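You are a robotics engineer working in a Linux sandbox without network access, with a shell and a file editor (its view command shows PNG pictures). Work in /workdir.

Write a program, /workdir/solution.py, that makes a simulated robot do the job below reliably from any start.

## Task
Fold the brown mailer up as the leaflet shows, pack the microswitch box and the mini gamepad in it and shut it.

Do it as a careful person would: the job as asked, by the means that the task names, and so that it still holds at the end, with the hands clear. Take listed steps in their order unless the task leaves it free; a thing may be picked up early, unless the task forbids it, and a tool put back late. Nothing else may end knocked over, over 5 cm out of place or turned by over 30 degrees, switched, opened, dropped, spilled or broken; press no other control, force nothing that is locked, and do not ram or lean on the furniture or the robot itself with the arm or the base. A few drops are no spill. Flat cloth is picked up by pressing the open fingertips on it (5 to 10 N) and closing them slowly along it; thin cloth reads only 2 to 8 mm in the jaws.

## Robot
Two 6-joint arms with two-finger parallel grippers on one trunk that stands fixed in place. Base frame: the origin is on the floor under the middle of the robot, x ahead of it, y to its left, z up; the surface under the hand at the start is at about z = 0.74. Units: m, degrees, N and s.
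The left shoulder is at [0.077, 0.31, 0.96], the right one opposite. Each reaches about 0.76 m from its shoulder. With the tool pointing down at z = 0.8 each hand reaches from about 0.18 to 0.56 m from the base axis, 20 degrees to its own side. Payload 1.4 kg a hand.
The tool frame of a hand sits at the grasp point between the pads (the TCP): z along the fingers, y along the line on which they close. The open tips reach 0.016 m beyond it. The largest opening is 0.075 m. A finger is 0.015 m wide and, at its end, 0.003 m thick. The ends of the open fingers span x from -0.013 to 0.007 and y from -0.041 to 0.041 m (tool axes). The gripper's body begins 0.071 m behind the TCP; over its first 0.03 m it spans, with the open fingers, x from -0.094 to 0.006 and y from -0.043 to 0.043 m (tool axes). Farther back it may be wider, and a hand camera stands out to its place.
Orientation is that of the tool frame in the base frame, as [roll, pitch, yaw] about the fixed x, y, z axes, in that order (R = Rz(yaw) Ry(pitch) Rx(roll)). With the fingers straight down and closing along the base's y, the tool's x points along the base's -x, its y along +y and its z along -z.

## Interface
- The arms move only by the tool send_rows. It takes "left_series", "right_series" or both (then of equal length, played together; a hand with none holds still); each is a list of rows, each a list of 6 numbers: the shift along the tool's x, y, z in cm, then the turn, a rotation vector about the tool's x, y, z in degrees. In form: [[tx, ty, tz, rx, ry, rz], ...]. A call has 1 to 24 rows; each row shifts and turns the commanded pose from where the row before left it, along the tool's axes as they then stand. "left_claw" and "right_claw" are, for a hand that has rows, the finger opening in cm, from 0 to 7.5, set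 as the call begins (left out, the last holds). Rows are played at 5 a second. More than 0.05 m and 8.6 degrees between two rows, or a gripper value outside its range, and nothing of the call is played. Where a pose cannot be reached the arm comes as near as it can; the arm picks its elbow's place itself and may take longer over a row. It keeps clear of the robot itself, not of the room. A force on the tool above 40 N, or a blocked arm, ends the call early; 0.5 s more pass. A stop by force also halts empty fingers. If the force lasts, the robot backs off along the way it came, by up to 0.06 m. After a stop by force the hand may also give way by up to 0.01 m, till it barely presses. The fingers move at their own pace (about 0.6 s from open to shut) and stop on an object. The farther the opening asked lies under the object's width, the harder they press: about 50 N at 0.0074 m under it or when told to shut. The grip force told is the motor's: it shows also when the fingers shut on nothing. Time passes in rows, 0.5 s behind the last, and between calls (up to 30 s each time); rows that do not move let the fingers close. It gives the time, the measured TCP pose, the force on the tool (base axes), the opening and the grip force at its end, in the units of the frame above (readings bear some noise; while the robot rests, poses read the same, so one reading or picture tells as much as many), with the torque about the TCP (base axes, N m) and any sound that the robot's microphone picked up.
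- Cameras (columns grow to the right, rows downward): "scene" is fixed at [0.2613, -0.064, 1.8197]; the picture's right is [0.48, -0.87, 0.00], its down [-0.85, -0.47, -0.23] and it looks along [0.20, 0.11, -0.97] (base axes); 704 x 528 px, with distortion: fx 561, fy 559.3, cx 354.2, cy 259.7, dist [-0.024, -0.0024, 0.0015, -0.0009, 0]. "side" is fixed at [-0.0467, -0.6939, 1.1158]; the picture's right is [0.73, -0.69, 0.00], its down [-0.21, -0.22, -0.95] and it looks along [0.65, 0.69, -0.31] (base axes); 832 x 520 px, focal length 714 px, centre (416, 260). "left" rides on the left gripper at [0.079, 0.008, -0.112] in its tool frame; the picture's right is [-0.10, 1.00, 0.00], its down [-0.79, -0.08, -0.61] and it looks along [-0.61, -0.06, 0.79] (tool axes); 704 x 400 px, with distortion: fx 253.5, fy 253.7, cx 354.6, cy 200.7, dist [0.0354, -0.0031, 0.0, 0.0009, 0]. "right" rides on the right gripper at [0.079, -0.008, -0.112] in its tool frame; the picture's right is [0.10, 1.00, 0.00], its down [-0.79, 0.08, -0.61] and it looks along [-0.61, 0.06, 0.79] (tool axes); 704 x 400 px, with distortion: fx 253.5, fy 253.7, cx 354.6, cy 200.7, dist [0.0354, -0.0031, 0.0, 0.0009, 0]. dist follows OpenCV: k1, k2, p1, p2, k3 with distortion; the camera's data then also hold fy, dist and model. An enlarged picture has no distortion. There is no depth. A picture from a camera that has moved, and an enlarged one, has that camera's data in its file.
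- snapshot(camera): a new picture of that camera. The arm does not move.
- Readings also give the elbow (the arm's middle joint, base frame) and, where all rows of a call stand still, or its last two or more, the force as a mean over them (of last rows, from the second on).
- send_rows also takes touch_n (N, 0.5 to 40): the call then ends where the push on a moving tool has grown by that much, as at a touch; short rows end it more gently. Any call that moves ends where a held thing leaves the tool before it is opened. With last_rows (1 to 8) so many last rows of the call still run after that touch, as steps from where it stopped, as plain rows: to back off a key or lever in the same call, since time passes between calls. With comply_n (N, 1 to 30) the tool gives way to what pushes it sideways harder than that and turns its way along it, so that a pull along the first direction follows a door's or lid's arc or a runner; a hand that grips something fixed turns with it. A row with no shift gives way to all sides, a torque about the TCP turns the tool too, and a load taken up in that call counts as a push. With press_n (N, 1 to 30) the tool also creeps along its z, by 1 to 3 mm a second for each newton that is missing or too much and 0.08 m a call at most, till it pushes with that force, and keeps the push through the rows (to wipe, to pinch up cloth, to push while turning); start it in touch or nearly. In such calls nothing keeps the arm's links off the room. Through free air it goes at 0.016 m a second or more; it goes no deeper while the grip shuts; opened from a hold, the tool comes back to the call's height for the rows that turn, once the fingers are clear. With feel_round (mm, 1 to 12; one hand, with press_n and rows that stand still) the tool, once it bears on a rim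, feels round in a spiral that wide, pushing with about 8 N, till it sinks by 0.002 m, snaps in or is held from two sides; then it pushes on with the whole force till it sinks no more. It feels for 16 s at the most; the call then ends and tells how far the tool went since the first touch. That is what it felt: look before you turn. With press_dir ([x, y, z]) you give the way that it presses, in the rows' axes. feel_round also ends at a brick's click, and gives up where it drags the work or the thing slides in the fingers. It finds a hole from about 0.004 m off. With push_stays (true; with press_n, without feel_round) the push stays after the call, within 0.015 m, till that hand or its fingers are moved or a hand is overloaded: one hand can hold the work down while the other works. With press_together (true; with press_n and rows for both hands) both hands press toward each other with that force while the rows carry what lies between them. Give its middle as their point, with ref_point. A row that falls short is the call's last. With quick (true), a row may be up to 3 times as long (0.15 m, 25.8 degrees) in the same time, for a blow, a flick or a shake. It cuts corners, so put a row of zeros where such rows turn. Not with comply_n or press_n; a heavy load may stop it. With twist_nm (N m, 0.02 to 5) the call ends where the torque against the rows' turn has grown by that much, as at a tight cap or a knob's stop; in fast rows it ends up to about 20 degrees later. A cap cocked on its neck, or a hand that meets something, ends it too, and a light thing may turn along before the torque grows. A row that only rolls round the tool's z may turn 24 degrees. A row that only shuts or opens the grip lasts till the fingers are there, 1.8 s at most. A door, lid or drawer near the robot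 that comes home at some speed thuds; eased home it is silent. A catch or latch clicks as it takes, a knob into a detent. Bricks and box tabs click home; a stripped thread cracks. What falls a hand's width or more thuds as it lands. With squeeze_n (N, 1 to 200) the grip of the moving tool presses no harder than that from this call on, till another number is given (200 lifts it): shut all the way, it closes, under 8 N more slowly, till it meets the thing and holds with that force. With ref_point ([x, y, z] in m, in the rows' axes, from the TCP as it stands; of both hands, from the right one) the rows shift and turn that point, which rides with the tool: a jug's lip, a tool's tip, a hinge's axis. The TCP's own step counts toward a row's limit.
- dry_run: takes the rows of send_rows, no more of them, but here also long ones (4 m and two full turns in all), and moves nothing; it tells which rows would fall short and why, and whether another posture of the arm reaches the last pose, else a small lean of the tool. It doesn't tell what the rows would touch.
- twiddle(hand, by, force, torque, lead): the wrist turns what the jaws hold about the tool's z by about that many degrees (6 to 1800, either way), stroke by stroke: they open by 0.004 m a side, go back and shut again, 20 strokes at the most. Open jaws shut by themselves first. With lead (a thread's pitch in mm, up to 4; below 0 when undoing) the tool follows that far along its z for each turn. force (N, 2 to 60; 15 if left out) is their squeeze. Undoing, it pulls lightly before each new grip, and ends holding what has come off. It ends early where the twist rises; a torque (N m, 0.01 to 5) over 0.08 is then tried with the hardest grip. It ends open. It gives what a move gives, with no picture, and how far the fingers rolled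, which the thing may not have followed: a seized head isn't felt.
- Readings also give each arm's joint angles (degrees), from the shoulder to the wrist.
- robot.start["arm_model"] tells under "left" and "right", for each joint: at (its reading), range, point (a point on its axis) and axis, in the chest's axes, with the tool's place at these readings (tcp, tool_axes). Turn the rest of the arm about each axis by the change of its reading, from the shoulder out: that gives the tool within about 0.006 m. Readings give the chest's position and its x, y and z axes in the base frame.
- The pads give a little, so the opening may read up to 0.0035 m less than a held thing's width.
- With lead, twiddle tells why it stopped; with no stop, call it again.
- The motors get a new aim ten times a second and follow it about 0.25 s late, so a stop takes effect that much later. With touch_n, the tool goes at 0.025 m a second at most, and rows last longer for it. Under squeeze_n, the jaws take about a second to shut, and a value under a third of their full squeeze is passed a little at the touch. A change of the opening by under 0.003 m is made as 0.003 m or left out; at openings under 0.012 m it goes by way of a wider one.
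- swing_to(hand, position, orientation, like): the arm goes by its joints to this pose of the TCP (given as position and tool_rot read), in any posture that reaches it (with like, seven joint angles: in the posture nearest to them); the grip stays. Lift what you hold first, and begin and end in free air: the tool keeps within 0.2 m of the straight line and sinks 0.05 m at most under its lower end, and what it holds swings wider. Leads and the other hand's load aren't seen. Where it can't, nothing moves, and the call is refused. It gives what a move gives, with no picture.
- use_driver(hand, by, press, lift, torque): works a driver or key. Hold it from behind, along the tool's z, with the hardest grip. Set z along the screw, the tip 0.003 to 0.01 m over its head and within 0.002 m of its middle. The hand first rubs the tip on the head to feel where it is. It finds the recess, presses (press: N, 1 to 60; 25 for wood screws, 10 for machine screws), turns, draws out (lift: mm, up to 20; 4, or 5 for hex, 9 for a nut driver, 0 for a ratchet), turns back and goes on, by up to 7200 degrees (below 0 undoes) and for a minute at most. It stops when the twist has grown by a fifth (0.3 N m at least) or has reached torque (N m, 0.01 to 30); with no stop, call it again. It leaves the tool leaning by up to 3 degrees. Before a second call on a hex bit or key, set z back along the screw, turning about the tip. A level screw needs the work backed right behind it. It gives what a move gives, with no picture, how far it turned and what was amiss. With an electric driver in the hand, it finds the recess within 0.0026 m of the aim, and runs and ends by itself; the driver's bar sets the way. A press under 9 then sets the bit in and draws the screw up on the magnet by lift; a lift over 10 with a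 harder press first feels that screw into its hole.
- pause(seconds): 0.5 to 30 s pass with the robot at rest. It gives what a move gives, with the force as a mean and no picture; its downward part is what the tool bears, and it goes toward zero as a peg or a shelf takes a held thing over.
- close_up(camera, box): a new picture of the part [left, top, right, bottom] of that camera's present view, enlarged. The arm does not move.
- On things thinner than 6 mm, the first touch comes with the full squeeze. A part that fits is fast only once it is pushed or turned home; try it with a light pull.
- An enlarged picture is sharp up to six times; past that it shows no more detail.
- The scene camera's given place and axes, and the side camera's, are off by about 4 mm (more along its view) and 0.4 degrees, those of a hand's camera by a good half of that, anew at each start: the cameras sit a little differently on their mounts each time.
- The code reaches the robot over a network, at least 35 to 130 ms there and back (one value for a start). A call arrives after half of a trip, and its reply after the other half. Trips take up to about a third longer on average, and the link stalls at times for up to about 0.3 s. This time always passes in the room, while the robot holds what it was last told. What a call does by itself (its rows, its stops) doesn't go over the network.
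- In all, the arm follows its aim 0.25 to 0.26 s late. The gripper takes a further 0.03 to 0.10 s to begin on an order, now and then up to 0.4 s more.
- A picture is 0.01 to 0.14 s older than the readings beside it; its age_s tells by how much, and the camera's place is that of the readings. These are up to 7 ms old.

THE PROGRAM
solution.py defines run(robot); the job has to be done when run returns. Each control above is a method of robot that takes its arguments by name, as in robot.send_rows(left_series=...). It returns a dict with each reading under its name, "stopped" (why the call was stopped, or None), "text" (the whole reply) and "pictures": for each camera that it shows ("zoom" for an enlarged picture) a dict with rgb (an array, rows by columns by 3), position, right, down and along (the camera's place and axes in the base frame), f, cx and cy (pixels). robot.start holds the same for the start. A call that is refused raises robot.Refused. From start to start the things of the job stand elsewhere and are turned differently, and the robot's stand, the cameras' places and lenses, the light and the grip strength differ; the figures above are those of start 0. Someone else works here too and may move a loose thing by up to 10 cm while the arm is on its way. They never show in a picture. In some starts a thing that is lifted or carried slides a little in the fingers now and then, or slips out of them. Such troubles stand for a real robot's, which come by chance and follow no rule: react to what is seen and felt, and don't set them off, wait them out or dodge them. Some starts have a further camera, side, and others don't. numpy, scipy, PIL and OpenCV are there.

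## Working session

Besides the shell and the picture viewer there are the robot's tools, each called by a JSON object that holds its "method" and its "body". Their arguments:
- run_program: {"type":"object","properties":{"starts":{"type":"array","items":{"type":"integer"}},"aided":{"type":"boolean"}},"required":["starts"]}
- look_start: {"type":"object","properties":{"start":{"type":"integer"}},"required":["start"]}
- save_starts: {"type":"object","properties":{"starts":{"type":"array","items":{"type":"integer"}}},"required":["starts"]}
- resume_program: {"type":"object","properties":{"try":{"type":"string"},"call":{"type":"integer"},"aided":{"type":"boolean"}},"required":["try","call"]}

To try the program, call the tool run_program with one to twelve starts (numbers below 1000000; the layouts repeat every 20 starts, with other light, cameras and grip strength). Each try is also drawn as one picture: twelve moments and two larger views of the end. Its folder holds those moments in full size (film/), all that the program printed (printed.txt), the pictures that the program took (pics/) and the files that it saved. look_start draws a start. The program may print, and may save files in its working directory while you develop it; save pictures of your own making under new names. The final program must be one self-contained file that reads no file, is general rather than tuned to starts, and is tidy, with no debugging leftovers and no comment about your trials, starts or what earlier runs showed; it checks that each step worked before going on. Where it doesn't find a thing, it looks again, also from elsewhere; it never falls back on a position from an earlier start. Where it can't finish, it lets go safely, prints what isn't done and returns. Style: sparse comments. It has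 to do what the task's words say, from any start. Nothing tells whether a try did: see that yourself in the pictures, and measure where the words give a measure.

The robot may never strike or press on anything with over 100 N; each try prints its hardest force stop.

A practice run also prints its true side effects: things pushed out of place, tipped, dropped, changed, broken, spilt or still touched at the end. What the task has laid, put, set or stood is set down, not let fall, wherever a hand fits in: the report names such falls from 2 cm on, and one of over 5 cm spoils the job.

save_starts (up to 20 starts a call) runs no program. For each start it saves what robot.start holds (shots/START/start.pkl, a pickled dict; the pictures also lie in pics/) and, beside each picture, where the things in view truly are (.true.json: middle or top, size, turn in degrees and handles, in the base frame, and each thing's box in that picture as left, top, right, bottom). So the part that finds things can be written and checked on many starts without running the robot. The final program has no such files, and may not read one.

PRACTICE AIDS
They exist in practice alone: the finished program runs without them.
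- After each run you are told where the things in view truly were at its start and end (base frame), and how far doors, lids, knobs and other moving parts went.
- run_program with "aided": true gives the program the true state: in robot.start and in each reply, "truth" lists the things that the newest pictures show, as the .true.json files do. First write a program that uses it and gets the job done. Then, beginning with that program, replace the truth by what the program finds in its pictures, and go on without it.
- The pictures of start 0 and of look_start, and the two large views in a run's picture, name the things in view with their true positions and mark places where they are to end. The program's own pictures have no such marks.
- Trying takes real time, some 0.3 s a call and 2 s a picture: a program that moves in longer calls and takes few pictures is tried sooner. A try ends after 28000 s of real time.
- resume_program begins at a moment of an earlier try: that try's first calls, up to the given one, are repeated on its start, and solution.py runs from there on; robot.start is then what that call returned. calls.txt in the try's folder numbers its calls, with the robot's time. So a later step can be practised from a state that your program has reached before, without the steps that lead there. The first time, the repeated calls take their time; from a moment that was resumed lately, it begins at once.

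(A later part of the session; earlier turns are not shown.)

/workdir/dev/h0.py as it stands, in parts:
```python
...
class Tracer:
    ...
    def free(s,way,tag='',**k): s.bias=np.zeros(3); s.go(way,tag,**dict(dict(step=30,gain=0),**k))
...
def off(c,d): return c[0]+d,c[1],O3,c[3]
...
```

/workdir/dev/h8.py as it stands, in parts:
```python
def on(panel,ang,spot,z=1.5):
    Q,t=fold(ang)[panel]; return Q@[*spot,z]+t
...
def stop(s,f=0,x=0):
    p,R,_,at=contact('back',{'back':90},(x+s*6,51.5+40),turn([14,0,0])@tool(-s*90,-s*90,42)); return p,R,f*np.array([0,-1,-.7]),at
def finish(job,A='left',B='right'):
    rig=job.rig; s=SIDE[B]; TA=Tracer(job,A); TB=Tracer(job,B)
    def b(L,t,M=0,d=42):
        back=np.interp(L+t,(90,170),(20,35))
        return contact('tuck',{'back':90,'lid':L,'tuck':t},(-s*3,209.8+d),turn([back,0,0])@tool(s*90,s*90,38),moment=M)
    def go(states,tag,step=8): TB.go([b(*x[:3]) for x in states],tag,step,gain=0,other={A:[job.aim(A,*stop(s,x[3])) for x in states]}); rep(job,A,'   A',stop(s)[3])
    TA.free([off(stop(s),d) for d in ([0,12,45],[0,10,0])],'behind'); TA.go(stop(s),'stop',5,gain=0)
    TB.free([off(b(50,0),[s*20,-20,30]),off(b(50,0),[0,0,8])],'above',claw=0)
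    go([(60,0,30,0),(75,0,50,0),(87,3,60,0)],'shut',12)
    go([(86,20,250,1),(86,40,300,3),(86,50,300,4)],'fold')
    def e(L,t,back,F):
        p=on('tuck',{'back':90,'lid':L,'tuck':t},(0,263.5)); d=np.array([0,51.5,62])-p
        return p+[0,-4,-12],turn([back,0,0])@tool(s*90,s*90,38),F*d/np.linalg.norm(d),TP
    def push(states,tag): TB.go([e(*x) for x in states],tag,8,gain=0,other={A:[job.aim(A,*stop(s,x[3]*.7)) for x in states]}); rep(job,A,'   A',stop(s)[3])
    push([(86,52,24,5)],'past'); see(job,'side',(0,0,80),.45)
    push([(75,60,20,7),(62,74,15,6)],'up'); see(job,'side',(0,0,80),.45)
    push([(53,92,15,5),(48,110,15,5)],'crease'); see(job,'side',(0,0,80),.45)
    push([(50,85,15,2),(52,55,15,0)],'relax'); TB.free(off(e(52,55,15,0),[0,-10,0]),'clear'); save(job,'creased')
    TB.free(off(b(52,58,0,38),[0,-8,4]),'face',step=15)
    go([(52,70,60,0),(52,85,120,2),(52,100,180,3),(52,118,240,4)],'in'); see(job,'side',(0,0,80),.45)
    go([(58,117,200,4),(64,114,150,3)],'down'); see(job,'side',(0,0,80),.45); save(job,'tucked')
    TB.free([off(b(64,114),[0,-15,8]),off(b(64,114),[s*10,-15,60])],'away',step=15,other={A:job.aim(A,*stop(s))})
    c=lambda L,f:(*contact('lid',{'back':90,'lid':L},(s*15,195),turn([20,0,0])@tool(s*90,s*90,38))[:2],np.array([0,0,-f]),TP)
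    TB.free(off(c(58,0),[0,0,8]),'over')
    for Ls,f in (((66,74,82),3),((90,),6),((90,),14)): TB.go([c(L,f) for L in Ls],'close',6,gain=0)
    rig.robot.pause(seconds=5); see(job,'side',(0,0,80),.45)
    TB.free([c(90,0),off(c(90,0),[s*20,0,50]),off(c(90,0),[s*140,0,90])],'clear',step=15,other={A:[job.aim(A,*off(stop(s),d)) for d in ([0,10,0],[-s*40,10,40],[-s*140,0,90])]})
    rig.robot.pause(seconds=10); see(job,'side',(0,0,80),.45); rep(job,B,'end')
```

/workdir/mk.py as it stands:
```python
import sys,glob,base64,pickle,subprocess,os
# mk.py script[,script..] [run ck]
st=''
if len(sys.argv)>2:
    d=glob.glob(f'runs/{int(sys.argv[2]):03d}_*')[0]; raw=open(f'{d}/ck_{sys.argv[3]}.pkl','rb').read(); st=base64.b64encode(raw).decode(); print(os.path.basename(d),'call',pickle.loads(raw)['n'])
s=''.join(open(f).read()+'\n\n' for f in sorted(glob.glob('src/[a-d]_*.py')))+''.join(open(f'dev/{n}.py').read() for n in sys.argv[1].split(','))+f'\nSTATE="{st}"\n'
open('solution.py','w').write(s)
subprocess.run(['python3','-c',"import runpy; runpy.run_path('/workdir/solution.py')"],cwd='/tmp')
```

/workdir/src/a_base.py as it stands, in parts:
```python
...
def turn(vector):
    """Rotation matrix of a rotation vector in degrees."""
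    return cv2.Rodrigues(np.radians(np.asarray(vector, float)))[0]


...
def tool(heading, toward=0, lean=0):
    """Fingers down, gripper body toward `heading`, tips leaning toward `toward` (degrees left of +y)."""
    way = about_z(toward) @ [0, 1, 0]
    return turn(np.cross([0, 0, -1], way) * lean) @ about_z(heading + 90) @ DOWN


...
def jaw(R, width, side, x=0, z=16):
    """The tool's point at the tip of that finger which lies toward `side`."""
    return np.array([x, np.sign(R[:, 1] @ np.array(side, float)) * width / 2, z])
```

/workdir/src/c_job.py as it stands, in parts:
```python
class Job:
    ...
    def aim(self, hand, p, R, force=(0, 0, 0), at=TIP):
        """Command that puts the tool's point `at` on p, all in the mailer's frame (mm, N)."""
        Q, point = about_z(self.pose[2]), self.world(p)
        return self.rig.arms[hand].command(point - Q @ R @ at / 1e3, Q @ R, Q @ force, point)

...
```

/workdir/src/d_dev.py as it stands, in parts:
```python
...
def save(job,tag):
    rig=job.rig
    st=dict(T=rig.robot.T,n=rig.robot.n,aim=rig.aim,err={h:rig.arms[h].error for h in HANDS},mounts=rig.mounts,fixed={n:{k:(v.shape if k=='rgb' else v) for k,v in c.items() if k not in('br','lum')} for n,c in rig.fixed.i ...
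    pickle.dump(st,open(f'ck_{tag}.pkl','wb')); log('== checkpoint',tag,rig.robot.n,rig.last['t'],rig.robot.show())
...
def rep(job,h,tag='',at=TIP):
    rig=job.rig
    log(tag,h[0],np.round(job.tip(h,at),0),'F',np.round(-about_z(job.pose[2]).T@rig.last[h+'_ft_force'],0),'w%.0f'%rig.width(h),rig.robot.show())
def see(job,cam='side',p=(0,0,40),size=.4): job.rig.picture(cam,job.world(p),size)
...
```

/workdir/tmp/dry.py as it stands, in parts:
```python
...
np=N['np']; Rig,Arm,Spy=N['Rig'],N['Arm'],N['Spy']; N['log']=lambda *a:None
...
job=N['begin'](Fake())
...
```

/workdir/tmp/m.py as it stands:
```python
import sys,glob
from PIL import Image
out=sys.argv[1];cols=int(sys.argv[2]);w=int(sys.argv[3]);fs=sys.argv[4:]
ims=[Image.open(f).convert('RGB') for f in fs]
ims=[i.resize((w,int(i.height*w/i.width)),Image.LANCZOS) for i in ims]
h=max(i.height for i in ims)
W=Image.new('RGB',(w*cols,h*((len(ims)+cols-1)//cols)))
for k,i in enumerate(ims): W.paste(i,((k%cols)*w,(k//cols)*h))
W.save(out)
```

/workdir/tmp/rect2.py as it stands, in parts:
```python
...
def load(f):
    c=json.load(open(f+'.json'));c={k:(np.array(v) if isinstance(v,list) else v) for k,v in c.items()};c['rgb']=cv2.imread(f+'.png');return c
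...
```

View /workdir/tmp/a.png

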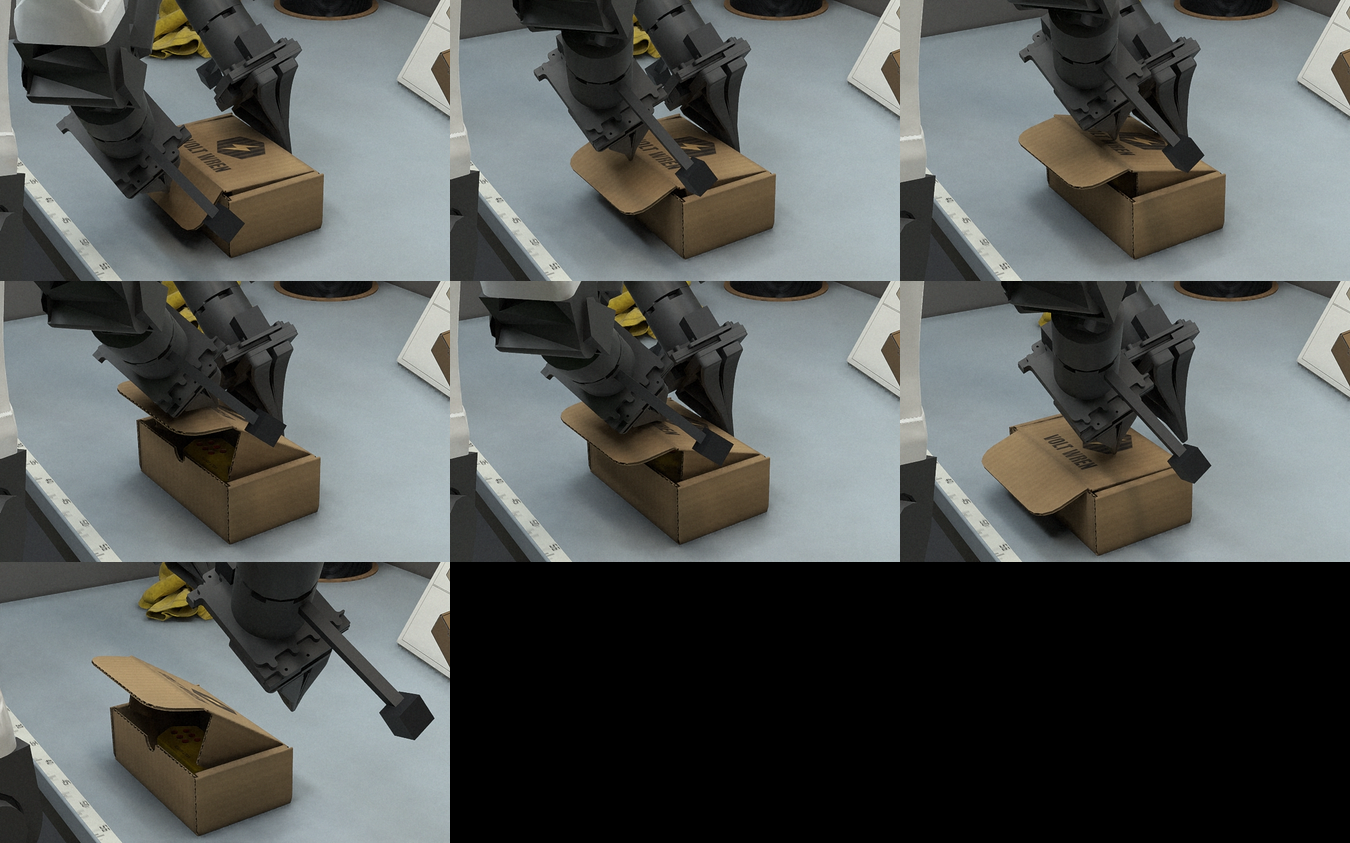

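```bash
cd /workdir && python3 - <<'E'
s=open('dev/h8.py').read()
i=s.index('    def e(L,t,back,F):'); j=s.index("    go([(52,70,60,0)")
new='''    def e(L,t,back,F,below=22):
        p=on('tuck',{'back':90,'lid':L,'tuck':t},(0,263.5)); d=np.array([0,51.5,62])-p; R=turn([back,0,0])@tool(s*90,s*90,38)
        return p,R,F*d/np.linalg.norm(d),jaw(R,2*np.interp(below,(0,26,61),(2,7,23)),(0,1,0),-below*.4,16-below)
    def push(states,tag): TB.go([e(*x) for x in states],tag,8,gain=0,other={A:[job.aim(A,*stop(s,x[3]*.7)) for x in states]}); rep(job,A,'   A',stop(s)[3])
    go([(80,35,0,1),(65,28,0,0),(52,24,0,0)],'rel',12)
    TB.free([off(b(52,24),[0,-30,8]),off(e(54,27,0,0),[0,-15,0])],'front',step=15); save(job,'bent')
    push([(54,27,-3,2),(52,35,-3,8),(50,48,-3,10)],'start'); see(job,'side',(0,0,80),.45)
    push([(48,62,0,8),(46,80,0,7)],'up'); see(job,'side',(0,0,80),.45)
    push([(44,100,5,6),(42,120,10,6)],'crease'); see(job,'side',(0,0,80),.45)
    push([(46,95,5,2),(50,62,5,0)],'relax'); TB.free(off(e(50,62,5,0),[0,-12,0]),'clear'); save(job,'creased')
    TB.free([off(b(50,62,0,38),[0,-25,4]),off(b(50,62,0,38),[0,-6,3])],'face',step=15)
'''
open('dev/h8.py','w').write(s[:i]+new+s[j:])
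E
python3 mk.py h0,h2,h3,h4,h5,h6,h7,h8,s 54 pinned; python3 tmp/dry.py back=88 x=.405 | tail -20; cat show.sh; cat tmp/dry.py
```

```text
054_start7 call 255
695/683/678/510 point 0 arms 21 body-body
695/684/678/510 point 0 arms 18 body-body
dry ok
d=$(ls -d runs/* | tail -1); echo $d; cat $d/log.txt; p=$(ls $d/pics/*.png 2>/dev/null | grep -v /000_ | tail -${1:-4}); [ -n "$p" ] && python3 tmp/m.py tmp/a.png ${2:-2} ${3:-500} $p
# offline run of solution.py's script with an ideal robot: reports reach and arm-arm margins.  usage: dry.py [back=80 ...]
import sys,os,pickle,io,traceback
os.chdir('/tmp')
G={}; exec(open('/workdir/tmp/geo2.py').read(),G)
N={'__name__':'s'}; exec(compile(open('/workdir/solution.py').read(),'solution.py','exec'),N)
np=N['np']; Rig,Arm,Spy=N['Rig'],N['Arm'],N['Spy']; N['log']=lambda *a:None
ANG={a.split('=')[0]:float(a.split('=')[1]) for a in sys.argv[1:]}
class D(dict):
    def __missing__(s,k): return 0
class Fake:
    start=dict(G['st'],truth=[],text=''); Refused=Exception
    def __getattr__(s,k): return lambda **a:dict(Fake.start,pictures={},stopped=None)
cmd=Arm.command
Arm.command=lambda s,p,R,*a,**k:(*cmd(s,p,R,*a,**k),p,R)
TRUE={}; W={'left':0,'right':0}; seen=set()
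def where():
    return '/'.join(str(f.lineno) for f in traceback.extract_stack() if f.filename=='solution.py')
def warn(key,s):
    if key not in seen: seen.add(key); print(where(),s)
def move(s,ways,step=0,swing=0,claws=None,**o):
    ways={h:w if isinstance(w,list) else [w] for h,w in ways.items()}; W.update(claws or {})
    for i in range(max(map(len,ways.values()))):
        old=dict(TRUE)
        for h,w in ways.items():
            x=w[min(i,len(w)-1)]; s.aim[h]=x[:2]
            if len(x)>3: TRUE[h]=x[3:5]
            if len(x)>2 and x[2]<6: warn((where(),h),f'{h} point {i} margin {x[2]:.0f}')
        if len(TRUE)==2 and len(old)==2:
            for u in (.5,1):
                C={}
                for h in TRUE:
                    p=old[h][0]+u*(TRUE[h][0]-old[h][0]); R=old[h][1]@N['turn'](u*N['turn_of'](old[h][1].T@TRUE[h][1]))
                    C[h]=G['cloud'](h,(p-[0,0,.74])*1e3,R,W[h],np.zeros(3),(0,0,0))[0]
                    for k,v in C[h].items():
                        if k!='finger' and (v[:,2]-v[:,3]).min()<10: warn((where(),h,k),f'{h} {k} over table {(v[:,2]-v[:,3]).min():.0f}')
                        d=np.hypot(np.maximum(v[:,0]-150,0),np.maximum(v[:,2]-175,0))-v[:,3]
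                        if d.min()<5: warn((where(),h,k,'c'),f'{h} {k} chest {d.min():.0f}')
                best=min(((np.linalg.norm(a[:,None,:3]-b[None,:,:3],axis=2)-a[:,None,3]-b[None,:,3]).min(),k,l) for k,a in C['left'].items() for l,b in C['right'].items() for a,b in [(a[::5] if len(a)>200 else a,b[::5] if len(b)>200 else b)])
                if best[0]<22: warn((where(),'a'),'point %d arms %.0f %s-%s'%(i,*best))
    return True
Rig.move=move; Rig.pose=lambda s,h:TRUE.get(h,s.aim[h]); Rig.picture=lambda *a,**k:None; Rig.width=lambda s,h:W[h]
Spy.angles=lambda s,*a:D(ANG); Spy.show=lambda s:''; N['Job'].locate=lambda s,*a,**k:None; N['save']=lambda *a:None; N['time_']=0
job=N['begin'](Fake())
if 'x' in ANG: job.pose=np.array([ANG['x'],ANG.get('y',0),ANG.get('yaw',-90)])
N['script'](job); print('dry ok')
```

{"method": "resume_program", "body": {"try": "054_start7", "call": 255, "aided": true}}

```text
start 7: the program ran to its end; ended at 619 s after 31 calls; force stops 0; side effects: none; picture: runs/057_start7/film.png
truly, at the start (base frame, m): brown mailer middle [0.412, -0.028, 0.741], turned -83.0 degrees; microswitch box middle [0.514, -0.332, 0.748], turned -22.0 degrees; brown mailer inside top [0.416, -0.027, 0.743], turned -83.0 degrees; mini gamepad middle [0.439, 0.347, 0.748], turned -146.0 degrees; brown mailer right front ear middle [0.347, -0.145, 0.741], turned to -0.0 degrees (shut 90.0, open 0.0); brown mailer front wall middle [0.332, -0.038, 0.741], turned to 0.0 degrees (shut 90.0, open 0.0); brown mailer right outer wall middle [0.428, -0.145, 0.741], turned to -0.0 degrees (shut 90.0, open 0.0); brown mailer right wall top middle [0.432, -0.177, 0.741], turned to -0.0 degrees (shut 90.0, open 0.0); brown mailer right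 inner wall middle [0.436, -0.209, 0.741], turned to -0.0 degrees (shut 90.0, open 0.0); brown mailer left front ear middle [0.32, 0.069, 0.741], turned to -0.0 degrees (shut 90.0, open 0.0); brown mailer right back ear middle [0.505, -0.124, 0.741], turned to 0.0 degrees (shut 90.0, open 0.0); brown mailer back wall middle [0.493, -0.017, 0.741], turned to -0.0 degrees (shut 90.0, open 0.0); brown mailer left outer wall middle [0.397, 0.089, 0.741], turned to -0.0 degrees (shut 90.0, open 0.0); brown mailer left wall top middle [0.393, 0.122, 0.741], turned to -0.0 degrees (shut 90.0, open 0.0); brown mailer left back ear middle [0.477, 0.089, 0.741], turned to 0.0 degrees (shut 90.0, open 0.0); brown mailer right lid wing middle [0.584, -0.105, 0.741], turned to 0.0 degrees (shut 90.0, open 0.0)
truly, at the end (base frame, m): brown mailer middle [0.413, -0.003, 0.741], turned -80.0 degrees; brown mailer left wall top middle [0.398, 0.081, 0.801], turned to 80.6 degrees (shut 90.0, open 0.0); brown mailer left outer wall middle [0.397, 0.084, 0.771], turned to 89.6 degrees (shut 90.0, open 0.0); brown mailer right wall top middle [0.428, -0.087, 0.801], turned to 84.7 degrees (shut 90.0, open 0.0); brown mailer left lid wing middle [0.401, 0.071, 0.777], turned to 96.6 degrees (shut 90.0, open 0.0); brown mailer left inner wall middle [0.398, 0.077, 0.773], turned to 98.6 degrees (shut 90.0, open 0.0); brown mailer right front ear middle [0.399, -0.092, 0.77], turned to 89.4 degrees (shut 90.0, open 0.0); brown mailer right outer wall middle [0.428, -0.09, 0.771], turned to 89.5 degrees (shut 90.0, open 0.0); brown mailer right inner wall middle [0.427, -0.083, 0.772], turned to 94.6 degrees (shut 90.0, open 0.0); brown mailer right lid wing middle [0.427, -0.075, 0.777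], turned to 98.4 degrees (shut 90.0, open 0.0); brown mailer back wall middle [0.463, 0.006, 0.771], turned to 91.2 degrees (shut 90.0, open 0.0); brown mailer lid middle [0.413, -0.003, 0.798], turned to 91.5 degrees (shut 90.0, open 0.0); brown mailer front wall middle [0.361, -0.012, 0.771], turned to 89.2 degrees (shut 90.0, open 0.0); brown mailer tuck flap middle [0.365, -0.011, 0.77], turned to 88.1 degrees (shut 90.0, open 0.0); mailer leaflet middle [0.841, -0.039, 0.873], turned -101.0 degrees; yellow t-shirt middle [0.649, 0.517, 0.772], its own corners (two of the hem, then the upper outer ends) [[0.645, 0.596, 0.741], [0.653, 0.524, 0.741], [0.551, 0.468, 0.741], [0.726, 0.572, 0.741]], the middle of its top edge [0.627, 0.433, 0.745], 20% lying open
truly, parts that move: brown mailer right front ear turns from 90 (shut) to 0 (open) degrees: -0 at the start, -0 to 89.5 on the way, 89.4 at the end; brown mailer front wall turns from 90 (shut) to 0 (open) degrees: 0 at the start, 0 to 91.4 on the way, 89.2 at the end; brown mailer right outer wall turns from 90 (shut) to 0 (open) degrees: -0 at the start, -0 to 89.6 on the way, 89.5 at the end; brown mailer right wall top turns from 90 (shut) to 0 (open) degrees: -0 at the start, -0 to 84.8 on the way, 84.7 at the end; brown mailer right inner wall turns from 90 (shut) to 0 (open) degrees: -0 at the start, -0 to 94.6 on the way, 94.6 at the end; brown mailer left front ear turns from 90 (shut) to 0 (open) degrees: -0 at the start, -0 to -0 on the way, -0 at the end; brown mailer right back ear turns from 90 (shut) to 0 (open) degrees: 0 at the start, 0 to 0 on the way, 0 at the end; brown mailer back wall turns from 90 (shut) to 0 (open) degrees: -0 at the start, -0 to 91.3 on the way, 91.2 at the end
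```

```bash
cd /workdir && sh show.sh 7 3 450 | sed -E 's/(bear|fear|inner|outer|top|wing)[LR]=[0-9]+ //g'
```

```text
runs/057_start7
 l [-15  33  98] e [-3  3 -1] F [-3 -8 -1] w0 back=91 front=90 lid=54 tuck=1 | 0.405 -0.001 -89
behind l [-21  63  60] e [-1  1 -2] F [-4 -7  2] w0 back=91 front=90 lid=54 tuck=1 | 0.405 -0.001 -89
stop l [-21  53  60] e [1 0 3] F [-1 -3  1] w0 back=91 front=90 lid=53 tuck=1 | 0.404 -0.001 -89
above r [  2 -54 159] e [-2  3  1] F [-2  2  0] w0 back=91 front=90 lid=53 tuck=1 | 0.404 -0.001 -89
shut r [  2 -90  67] e [-1  1 -1] F [ 0 -1 -3] w0 back=91 front=90 lid=86 tuck=1 | 0.404 -0.001 -89
   A l [-22.  53.  57.] F [-2. -2.  2.] w0 back=91 front=90 lid=86 tuck=1 | 0.404 -0.001 -89
fold r [  2 -77  39] e [-4  0  0] F [ -2   6 -10] w0 back=91 front=91 lid=86 tuck=49 | 0.404 -0.001 -89
   A l [-22.  54.  58.] F [ 1. -2. -2.] w0 back=91 front=91 lid=86 tuck=49 | 0.404 -0.001 -89
rel r [  2 -67 133] e [-1  3  4] F [0 0 2] w0 back=91 front=91 lid=54 tuck=22 | 0.404 -0.001 -89
   A l [-22.  52.  57.] F [ 0.  1. -1.] w0 back=91 front=91 lid=54 tuck=22 | 0.404 -0.001 -89
front r [  0 -97 127] e [ 1  2 -1] F [-2  2  0] w0 back=91 front=91 lid=54 tuck=22 | 0.404 -0.001 -89
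== checkpoint bent 263 570.2 back=91 front=91 lid=54 tuck=22 | 0.404 -0.001 -89
start r [  0 -78 117] e [-15  -4   7] F [-4  8 -6] w0 back=90 front=91 lid=50 tuck=52 | 0.412 -0.003 -82
   A l [-22.  57.  61.] F [ 3. -2. -5.] w0 back=90 front=91 lid=50 tuck=52 | 0.412 -0.003 -82
up r [  0 -63  98] e [-13   1   9] F [-5 13 -2] w0 back=90 front=91 lid=49 tuck=77 | 0.412 -0.003 -81
   A l [-22.  57.  62.] F [-1. -9. -3.] w0 back=90 front=91 lid=49 tuck=77 | 0.412 -0.003 -81
crease r [  0 -31  83] e [-13  14   8] F [-3  7 -4] w0 back=91 front=91 lid=47 tuck=102 | 0.413 -0.003 -80
   A l [-23.  56.  62.] F [ 1. -4. -3.] w0 back=91 front=91 lid=47 tuck=102 | 0.413 -0.003 -80
relax r [  0 -74 104] e [0 0 2] F [0 0 1] w0 back=91 front=91 lid=49 tuck=55 | 0.413 -0.003 -80
   A l [-24.  57.  61.] F [ 3.  7. -2.] w0 back=91 front=91 lid=49 tuck=55 | 0.413 -0.003 -80
clear r [  0 -86 104] e [0 2 2] F [ 4 -5  2] w0 back=91 front=91 lid=49 tuck=54 | 0.413 -0.003 -80
== checkpoint creased 271 581.2 back=91 front=91 lid=49 tuck=54 | 0.413 -0.003 -80
face r [  2 -68 114] e [1 4 0] F [-2  2  1] w0 back=91 front=91 lid=48 tuck=55 | 0.413 -0.003 -80
in r [  2 -36  79] e [ 1 -6 -7] F [-1  5  0] w0 back=90 front=91 lid=48 tuck=116 | 0.413 -0.003 -80
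   A l [-20.  56.  63.] F [ 2. -4. -5.] w0 back=90 front=91 lid=48 tuck=116 | 0.413 -0.003 -80
down r [  2 -41  60] e [ 1 -7 -9] F [-1  2 -2] w0 back=90 front=91 lid=60 tuck=116 | 0.413 -0.003 -80
   A l [-20.  56.  63.] F [-0. -3. -3.] w0 back=90 front=91 lid=60 tuck=116 | 0.413 -0.003 -80
== checkpoint tucked 276 587.8 back=90 front=91 lid=60 tuck=116 | 0.413 -0.003 -80
away r [ 12 -56 120] e [0 3 3] F [ 2 -1  4] w0 back=90 front=90 lid=63 tuck=105 | 0.413 -0.003 -80
over r [ 20 -18 114] e [ 1  2 -1] F [-3  6  0] w0 back=90 front=90 lid=63 tuck=105 | 0.413 -0.003 -80
close r [ 20 -32  74] e [-5  3  6] F [ 0 -1 -4] w0 back=90 front=89 lid=88 tuck=91 | 0.413 -0.003 -80
close r [ 20 -34  62] e [-5  5  0] F [ -1  -2 -10] w0 back=91 front=89 lid=92 tuck=88 | 0.412 -0.004 -80
close r [ 20 -34  62] e [-4  5 -1] F [ -3   3 -16] w0 back=91 front=89 lid=92 tuck=88 | 0.412 -0.003 -80
clear r [160 -34 152] e [1 2 4] F [ 2  0 -1] w0 back=91 front=89 lid=92 tuck=88 | 0.413 -0.003 -80
end r [159. -36. 148.] F [ 2.  0. -1.] w0 back=91 front=89 lid=92 tuck=88 | 0.413 -0.003 -80
== checkpoint end 286 608.3 back=91 front=89 lid=92 tuck=88 | 0.413 -0.003 -80
```

View /workdir/tmp/a.png

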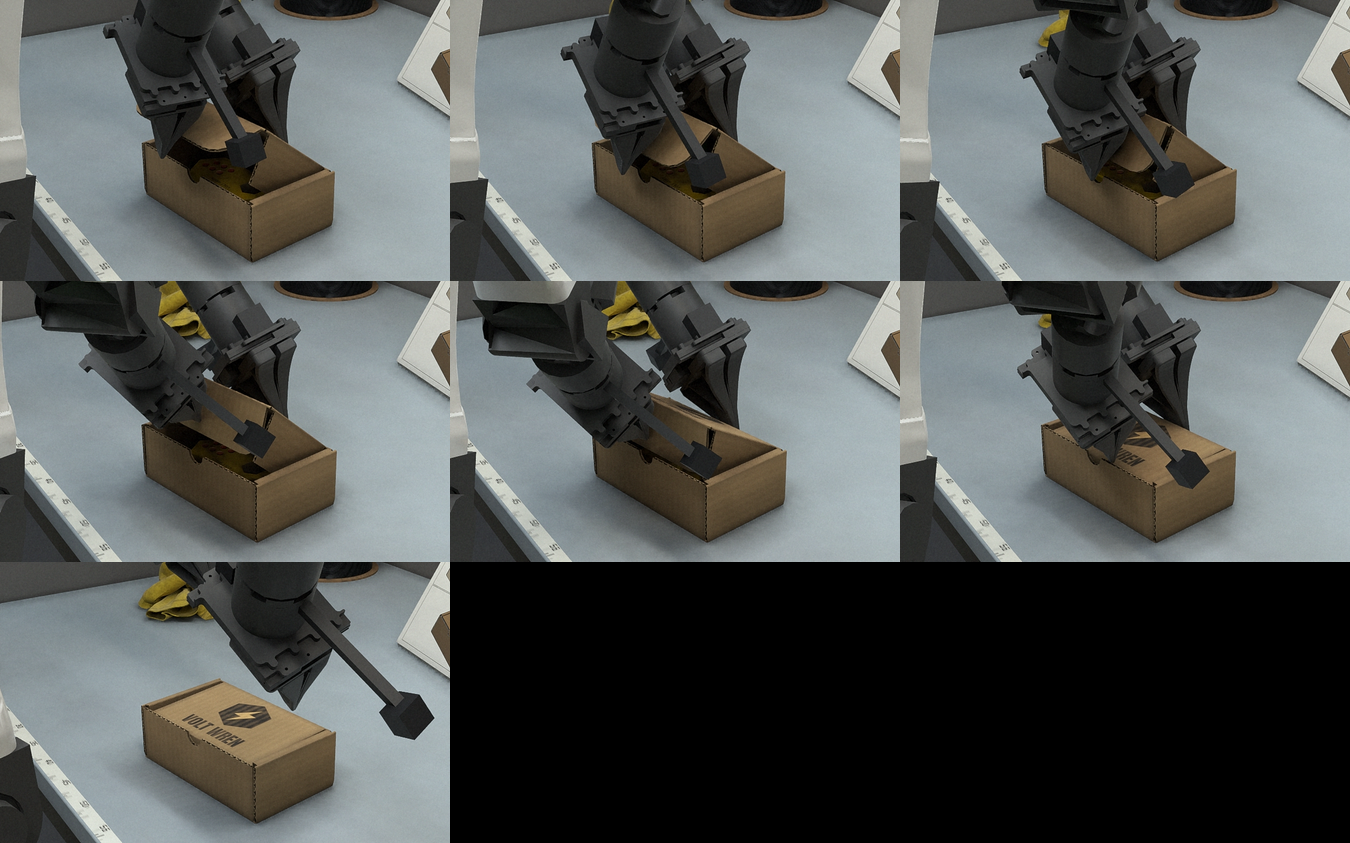

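```bash
cd /workdir
cat runs/054_start7/log.txt | sed -E 's/(bear|fear|inner|outer|top)[LR]=[0-9]+ //g' | head -20; python3 - <<'E'
import json,pickle,numpy as np
np.set_printoptions(precision=2,suppress=True,linewidth=200)
for n in range(20):
    st=pickle.load(open(f'shots/{n}/start.pkl','rb')); c=st['pictures']['scene']
    T=json.load(open(f'shots/{n}/pics/000_scene.true.json'))
    T=T if isinstance(T,list) else T.get('things',T)
    d={t['name']:t for t in T}
    f=lambda k:'%4.0f %4.0f %4.0f'%(1e3*d[k].get('centre',d[k].get('top'))[0],1e3*d[k].get('centre',d[k].get('top'))[1],d[k].get('yaw',0)) if k in d else ' '*14
    oth=' '.join('%s(%.0f,%.0f)'%(k.split()[-1][:5],1e3*t.get('centre',t.get('top'))[0],1e3*t.get('centre',t.get('top'))[1]) for k,t in d.items() if not k.startswith(('brown','mini','micro')))
    print('%2d'%n,f('brown mailer'),'z%.3f'%d['brown mailer']['centre'][2],'|',f('mini gamepad'),'|',f('microswitch box'),'|',np.array(c['position']),int(c['f']),'S' if 'side' in st['pictures'] else '-',oth)
E
```

```text
over r [ 45  52 230] e [ 1  1 -2] F [-5  9  4] w36 back=89 front=90 lid=-1 wingL=97 wingR=99 | 0.401 -0.003 -89
down r [ 25  52 186] e [ 0  2 -3] F [-6  9  2] w36 back=89 lid=-1 wingL=97 wingR=99 | 0.401 -0.003 -89
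48 r [ 25 -42 145] e [ 1  0 -4] F [ 0  1 -5] w2 front=90 lid=46 tuck=1 wingL=97 wingR=99 | 0.405 -0.001 -89
open r [ 25 -44 142] e [ 0  0 -1] F [ 0  0 -3] w12 front=90 lid=48 tuck=2 wingL=97 wingR=99 | 0.406 -0.001 -89
open r [ 25 -49 136] e [ 0  0 -2] F [ 1 -2 -3] w22 front=90 lid=52 tuck=2 wingL=97 wingR=99 | 0.406 -0.001 -89
open r [ 25 -56 125] e [0 1 0] F [ 0 -2 -2] w32 front=90 lid=59 tuck=2 wingL=97 wingR=99 | 0.406 -0.001 -89
flat r [ 25 -72  80] e [0 1 0] F [ 0  0 -3] w32 front=90 lid=81 tuck=2 wingL=97 wingR=99 | 0.406 -0.001 -89 tilt 1
A l [-15  25  72] e [-1  1 -3] F [ 0 -1 -2] w0 back=91 front=90 lid=81 tuck=2 wingL=97 wingR=99 | 0.405 -0.001 -89 tilt 1
touch l [-15  25  63] e [ 0  2 -3] F [ -3 -11  -3] w0 back=91 front=90 lid=88 tuck=2 wingL=97 wingR=99 | 0.405 -0.001 -89
press l [-15  25  63] e [ 0  3 -2] F [  0  -2 -11] w0 back=91 front=90 lid=88 tuck=1 wingL=97 wingR=99 | 0.405 -0.001 -89
off r [  44 -103  157] e [0 2 3] F [ 4 -3  3] w32 back=91 front=90 lid=88 tuck=1 wingL=97 wingR=99 | 0.405 -0.001 -89
== checkpoint pinned 255 551.7 back=91 front=90 lid=88 tuck=1 wingL=97 wingR=99 | 0.405 -0.001 -89
above r [ 15 -88 112] e [ 0  1 -2] F [-2  4  0] w0 back=91 front=90 lid=88 tuck=1 wingL=97 wingR=99 | 0.405 -0.001 -89
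fold r [ 15 -64  43] e [-7  3  4] F [ 0  4 -4] w0 back=91 front=91 lid=86 tuck=42 wingL=97 wingR=98 | 0.418 0.003 -86
   A l [-15.  25.  67.] F [ 1. -1. -4.] w0 back=91 front=91 lid=86 tuck=42 wingL=97 wingR=98 | 0.418 0.003 -86
lift r [ 15 -48  83] e [ -8 -15  -3] F [0 0 2] w0 back=91 front=91 lid=79 tuck=20 wingL=97 wingR=98 | 0.431 0.006 -83
   A l [-17.  22.  74.] F [ 1.  3. -2.] w0 back=91 front=91 lid=79 tuck=20 wingL=97 wingR=98 | 0.431 0.006 -83
in r [ 15 -34  79] e [  0 -22 -19] F [ 0  1 -1] w0 back=91 front=91 lid=78 tuck=20 wingL=97 wingR=98 | 0.431 0.006 -83
   A l [-17.  23.  75.] F [ 1.  3. -1.] w0 back=91 front=91 lid=78 tuck=20 wingL=97 wingR=98 | 0.431 0.006 -83
down r [ 15 -41  61] e [  1 -19 -17] F [-1 -1 -2] w0 back=91 front=91 lid=87 tuck=20 wingL=97 wingR=98 | 0.429 0.007 -83
 0  440  -79  -62 z0.741 |  504  319   45 |  491 -357  126 | [ 0.26 -0.06  1.82] 561 S 
 1  431   42  -82 z0.741 |  570  373 -156 |  471 -230 -154 | [0.18 0.07 1.86] 508 S 
 2  248  -69 -105 z0.741 |  390  297  163 |  338 -325  -64 | [ 0.12 -0.05  1.74] 488 S 
 3  267  -97  -65 z0.741 |  382  214  122 |  301 -399   -4 | [-0.05 -0.25  2.05] 695 S 
 4  330  -89  -63 z0.741 |  413  273   14 |  398 -352  110 | [ 0.16 -0.3   1.8 ] 613 S 
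 5  362   68  -77 z0.741 |  527  427   86 |  410 -213 -164 | [ 0.2  -0.02  1.79] 563 S 
 6  374   67  -66 z0.741 |  468  370  -42 |  353 -224  -14 | [0.06 0.21 1.74] 609 S 
 7  412  -28  -83 z0.741 |  439  347 -146 |  514 -332  -22 | [ 0.18 -0.09  1.78] 538 S 
 8  342   53  -73 z0.741 |  441  358  -87 |  442 -288   59 | [ 0.15 -0.13  1.77] 621 S 
 9  337  -25  -66 z0.741 |  375  240  143 |  362 -394  -87 | [ 0.17 -0.17  1.75] 461 S 
10  365  142 -127 z0.741 |  394  476  165 |  419 -221  107 | [0.75 0.1  1.81] 591 S 
11  324   62 -123 z0.741 |  423  423   11 |  380 -229 -105 | [ 0.18 -0.01  1.8 ] 559 S 
12  491  124  -90 z0.741 |  562  469  123 |  465 -208   17 | [ 0.27 -0.17  1.86] 459 S 
13  323  -58  -99 z0.741 |  415  263  -42 |  333 -394  117 | [ 0.13 -0.27  1.73] 614 S 
14  280  -85  -63 z0.741 |  379  268   54 |  343 -359  -65 | [ 0.63 -0.3   2.05] 695 S 
15  322  -13  -87 z0.741 |  331  370  127 |  385 -270 -152 | [ 0.2  -0.17  1.75] 695 S 
16  263  -27 -123 z0.741 |  397  330  112 |  331 -367   35 | [-0.09  0.21  2.07] 695 S 
17  360  -13  -68 z0.741 |  424  278  -55 |  410 -338  -53 | [ 0.25 -0.39  1.78] 657 S 
18  428  -62 -104 z0.741 |  524  317 -168 |  416 -368 -135 | [ 0.11 -0.12  1.81] 581 S 
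19  344   -3  -59 z0.741 |  364  342   11 |  310 -268 -176 | [ 0.09 -0.07  1.75] 496 S 
```

```bash
cd /workdir && cat runs/*/log.txt | grep '>>' | sed -E 's/[0-9]+(\.[0-9]+)?/N/g' | sort | uniq -c | sort -rn | cut -c1-420 | head -20; cat runs/04*/log.txt | grep 'left the tool' | head -3; cat mk.py; for r in 037 038 040 041; do cat runs/${r}_start7/log.txt | grep -v '>>' | cut -c1-150 | head -24; done
```

```text
     11    >> right hand out of reach, approached as far as the arm can: row N (row N: the arm would meet the robot's body; short by N m and N degrees)
      9    >> stops so far: N, the hardest at N N
      5    >> stopped in row N (right hand): the held thing left the tool; the commanded pose is now the measured one
      2    >> right hand out of reach, approached as far as the arm can: row N (row N: the arm would meet the other arm; short by N m and N degrees)
      2    >> heard: click
      1    >> stops so far: N, the hardest at N N / stopped in row N (right hand): the force on the tool passed its limit at N N (the readings are from after the stop); the commanded pose is now the measured one
      1    >> stopped in row N (left hand): the force on the tool passed its limit at N N (the readings are from after the stop); the commanded pose is now the measured one
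      1    >> stopped in row N (left hand): the arm was blocked (hand on something outside); the commanded pose is now the measured one
      1    >> right hand out of reach, approached as far as the arm can: row N (row N: the arm can't take that pose from this posture; short by N m and N degrees)
   >> stopped in row 3 (right hand): the held thing left the tool; the commanded pose is now the measured one
   >> stopped in row 4 (right hand): the held thing left the tool; the commanded pose is now the measured one
   >> stopped in row 5 (right hand): the held thing left the tool; the commanded pose is now the measured one
import sys,glob,base64,pickle,subprocess,os
# mk.py script[,script..] [run ck]
st=''
if len(sys.argv)>2:
    d=glob.glob(f'runs/{int(sys.argv[2]):03d}_*')[0]; raw=open(f'{d}/ck_{sys.argv[3]}.pkl','rb').read(); st=base64.b64encode(raw).decode(); print(os.path.basename(d),'call',pickle.loads(raw)['n'])
s=''.join(open(f).read()+'\n\n' for f in sorted(glob.glob('src/[a-d]_*.py')))+''.join(open(f'dev/{n}.py').read() for n in sys.argv[1].split(','))+f'\nSTATE="{st}"\n'
open('solution.py','w').write(s)
subprocess.run(['python3','-c',"import runpy; runpy.run_path('/workdir/solution.py')"],cwd='/tmp')
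drag [array([ 2., -2., -1.]), array([ 2., -3., -1.])]  | 0.395 -0.014 -85
drag [array([ 1.,  0., -0.]), array([ 0., -2., -1.])]  | 0.381 -0.004 -87
drag [array([ 2., -1., -1.]), array([ 2.,  0., -0.])]  | 0.381 -0.004 -87
drag [array([ 3., -1.,  0.]), array([ 2.,  0., -0.])]  | 0.381 -0.004 -87
== checkpoint placed 28 28.1  | 0.381 -0.004 -87
hold l [-10.  97.  10.] F [  1.  -2. -15.] w0  | 0.381 -0.004 -87
table r [  32. -123.    0.] F [-1.  1. -4.] w30  | 0.381 -0.004 -87
slide r [  33. -111.    0.] F [ 1.  6. -4.] w30  | 0.382 -0.005 -87
20 r [  36. -101.   54.] F [0. 6. 2.] w30 back=16 front=6 | 0.385 -0.006 -86 tilt 17
40 r [ 27. -33. 114.] F [ 4. -1.  2.] w30 back=1 | 0.383 -0.006 -86 tilt 1
Traceback (most recent call last):
  File "solution.py", line 492, in run
    try: script(job)
         ~~~~~~^^^^^
  File "solution.py", line 563, in script
    t1(job); t2(job); t3(job); t4(job)
    ~~^^^^^
  File "solution.py", line 513, in t1
    P.go(way,40,8); assert A()>20
                           ^^^^^^
AssertionError

== checkpoint end 37 50.1 back=1 | 0.383 -0.006 -86 tilt 1
hold l [-18.  97.  10.] F [  1.   1. -15.] w0  | 0.381 -0.004 -87
table r [  35. -122.    1.] F [ 0. -0. -5.] w30  | 0.381 -0.004 -87
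slide r [  36. -110.    1.] F [ 0.  5. -1.] w30  | 0.382 -0.005 -87
36 r [ 42. -80.  93.] F [-6. 11. -1.] w30 back=32 front=7 | 0.392 -0.006 -85 tilt 33
back r [  39. -115.   56.] F [ 1. -2. -0.] w30 back=6 | 0.384 -0.007 -85 tilt 7
behind r [  37. -119.   20.] F [-0.  1. -2.] w0 back=6 | 0.384 -0.007 -85 tilt 7
75 r [ 37.  11. 155.] F [-0.  4. -1.] w0 back=73 front=4 | 0.420 -0.004 -85 tilt 73
back r [  39. -127.   93.] F [ 5. -5.  1.] w0 back=31 front=1 | 0.391 -0.006 -85 tilt 31
rel l [-21.  95.  76.] F [ 0. -1.  3.] w0 back=28 front=1 | 0.360 0.005 -92 tilt 29
== checkpoint t1 44 68.5 back=28 front=1 | 0.360 0.005 -92 tilt 29
hold l [-39. 229.  10.] F [ -1.  -3. -10.] w0 back=28 front=1 | 0.360 0.005 -92 tilt 29
80 r [ 46.  27. 160.] F [-2.  4.  1.] w0 back=72 front=3 lid=7 | 0.397 0.003 -92 tilt 80
105 r [ 47.  86. 137.] F [-1.  5. -0.] w0 back=95 front=3 lid=9 tuck=2 | 0.422 0.002 -92 tilt 106
130 r [ 49. 133. 102.] F [-2.  7. -1.] w0 back=124 front=3 lid=8 | 0.441 0.001 -92 tilt 132
140 r [ 49. 143.  86.] F [-5. 12. -3.] w0 back=135 front=-2 lid=5 | 0.446 0.001 -92 tilt 140
free r [ 49. 144.  87.] F [-3.  7. -2.] w0 back=135 lid=6 | 0.446 0.001 -92 tilt 141
150 r [ 48. 167.  70.] F [ 2. -3. -3.] w0 back=138 bearR=-4 front=3 lid=18 | 0.457 0.001 -92 tilt 157
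155 r [ 48. 175.  60.] F [ 2. -3. -2.] w0 back=139 bearR=-6 front=3 lid=26 | 0.462 0.001 -92 tilt 166
held r [ 48. 175.  60.] F [ 2. -3. -2.] w0 back=140 bearR=-6 front=3 lid=26 | 0.463 0.001 -92 tilt 166
back r [ 45. -21. 180.] F [ 0. -2.  1.] w0 front=2 | 0.402 0.000 -90 tilt 82
[  0.354   0.002 -90.185]
== checkpoint t2 59 109.4 back=82 front=2 lid=12 | 0.402 0.000 -90 tilt 82
pinched r [ 26.  32. 126.] F [-1.  1. -0.] w2 back=81 front=1 lid=11 | 0.401 0.000 -90 tilt 81
0.25 r [26. 13. 99.] F [-3.  4. -6.] w2 back=72 front=15 lid=11 | 0.389 0.000 -90 tilt 69
hold l [-39. 240.  10.] F [ -1.  -4. -11.] w0 back=28 front=1 | 0.360 0.005 -92 tilt 28
80 r [ 47.  27. 160.] F [-2.  4. -0.] w0 back=72 front=3 lid=8 | 0.397 0.003 -92 tilt 80
132 r [ 43. 130.  80.] F [ 1. -0. -4.] w0 back=135 front=2 lid=3 | 0.444 0.001 -92 tilt 138
143 r [ 45. 142.  69.] F [-1.  4. -7.] w0 back=138 bearR=-3 front=-3 lid=10 | 0.451 0.001 -92 tilt 149
held r [ 45. 142.  69.] F [-1.  4. -7.] w0 back=139 bearR=-5 front=-3 lid=10 | 0.451 0.000 -92 tilt 150
back r [ 45. -22. 183.] F [ 3. -5.  0.] w0 back=82 | 0.399 0.002 -91 tilt 82
[  0.351   0.005 -91.904]
== checkpoint t2 55 148.0  | 0.399 0.002 -91 tilt 82
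Traceback (most recent call last):
  File "solution.py", line 492, in run
    try: script(job)
         ~~~~~~^^^^^
  File "solution.py", line 575, in script
    def script(job): t2(job); t3(job); back_ear(job,'right'); front_ear(job,'right')
                              ~~^^^^^
  File "solution.py", line 566, in t3
    rig=job.rig; th=rig.robot.angles()['back']; T=Tracer(job,'left'); job.held=None
                    ~~~~~~~~~~~~~~~~~~^^^^^^^^
KeyError: 'back'

== checkpoint end 55 148.0  | 0.399 0.002 -91 tilt 82
over l [-40  27 175] e [ 0  0 -3] F [ 1 -1 -2] w45 back=82 | 0.399 0.002 -91 tilt 82
down l [-40  34 127] e [ 0  0 -3] F [-2 -2 -1] w45 back=82 | 0.399 0.002 -91 tilt 82
0.5 l [-40 -28  93] e [-1  3  0] F [-1 -2 -5] w2 back=71 front=47 | 0.365 0.004 -92 tilt 38
1 l [-40 -52  26] e [-2  1 -3] F [ 0  2 -9] w2 back=71 front=89 | 0.354 0.005 -92
press l [-35. -51.  30.] F [ -1.  -2. -11.] w2 back=71 front=89 | 0.354 0.004 -92
== checkpoint t3 61 161.2 back=71 front=89 | 0.354 0.004 -92
start r [131  73  30] e [ 0  1 -2] F [-2 -3  0] w0 back=71 front=89 | 0.354 0.004 -92
40 r [114  31  26] e [ 3 12  3] F [-3  0 -2] w0 back=84 bearR=55 front=89 | 0.354 0.004 -92
80 r [93 16 25] e [ 4 -1 -3] F [-1 -3 -4] w0 back=80 bearR=84 front=89 | 0.354 0.004 -92
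120 r [71 26 30] e [ 11 -14 -13] F [-3  3 -2] w0 back=65 bearR=135 front=89 | 0.354 0.004 -92
150 r [57 36 30] e [-2 -9 -4] F [-4  2  0] w0 back=65 bearR=145 front=89 | 0.354 0.004 -92
150 r [57 36 30] e [ 2 -4 -4] F [ 0 -2  1] w0 back=65 bearR=142 front=89 | 0.354 0.004 -92
back r [105  22  26] e [0 2 0] F [-1  2  5] w0 back=65 bearR=78 front=89 | 0.354 0.004 -92
away r [165  -8  96] e [ 0 -2  0] F [ 1 -2  2] w0 back=65 bearR=78 front=89 | 0.354 0.004 -92
== checkpoint bearR 70 178.5 back=65 bearR=78 front=89 | 0.354 0.004 -92
start r [131 -65  41] e [-1  0 -1] F [ 2 -4  3] w0 back=65 bearR=78 front=89 | 0.354 0.004 -92
40 r [112 -31  50] e [ 7 -7 -6] F [-2  5  0] w0 back=65 bearR=78 fearR=54 front=89 | 0.354 0.005 -92
80 r [ 93 -14  47] e [ 1  2 -1] F [ 0 -3  1] w0 back=65 bearR=78 fearR=78 front=89 | 0.354 0.005 -92
120 r [ 68 -20  50] e [-2 10  3] F [-2  1 -1] w0 back=65 bearR=78 fearR=120 front=89 | 0.354 0.005 -92
150 r [ 52 -31  47] e [-4  8  4] F [-1 -4 -2] w0 back=65 bearR=78 fearR=156 front=89 | 0.354 0.005 -92
150 r [ 52 -31  47] e [-3  5  3] F [-3  2 -2] w0 back=65 bearR=78 fearR=152 front=89 | 0.354 0.005 -92
back r [104 -21  47] e [0 0 2] F [ 3 -6  4] w0 back=65 bearR=78 fearR=83 front=89 | 0.354 0.005 -92
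away r [184 -21  87] e [0 3 2] F [1 1 1] w0 back=65 bearR=78 fearR=83 front=89 | 0.355 0.005 -92
== checkpoint fearR 80 194.3 back=65 bearR=78 fearR=83 front=89 | 0.355 0.005 -92
```

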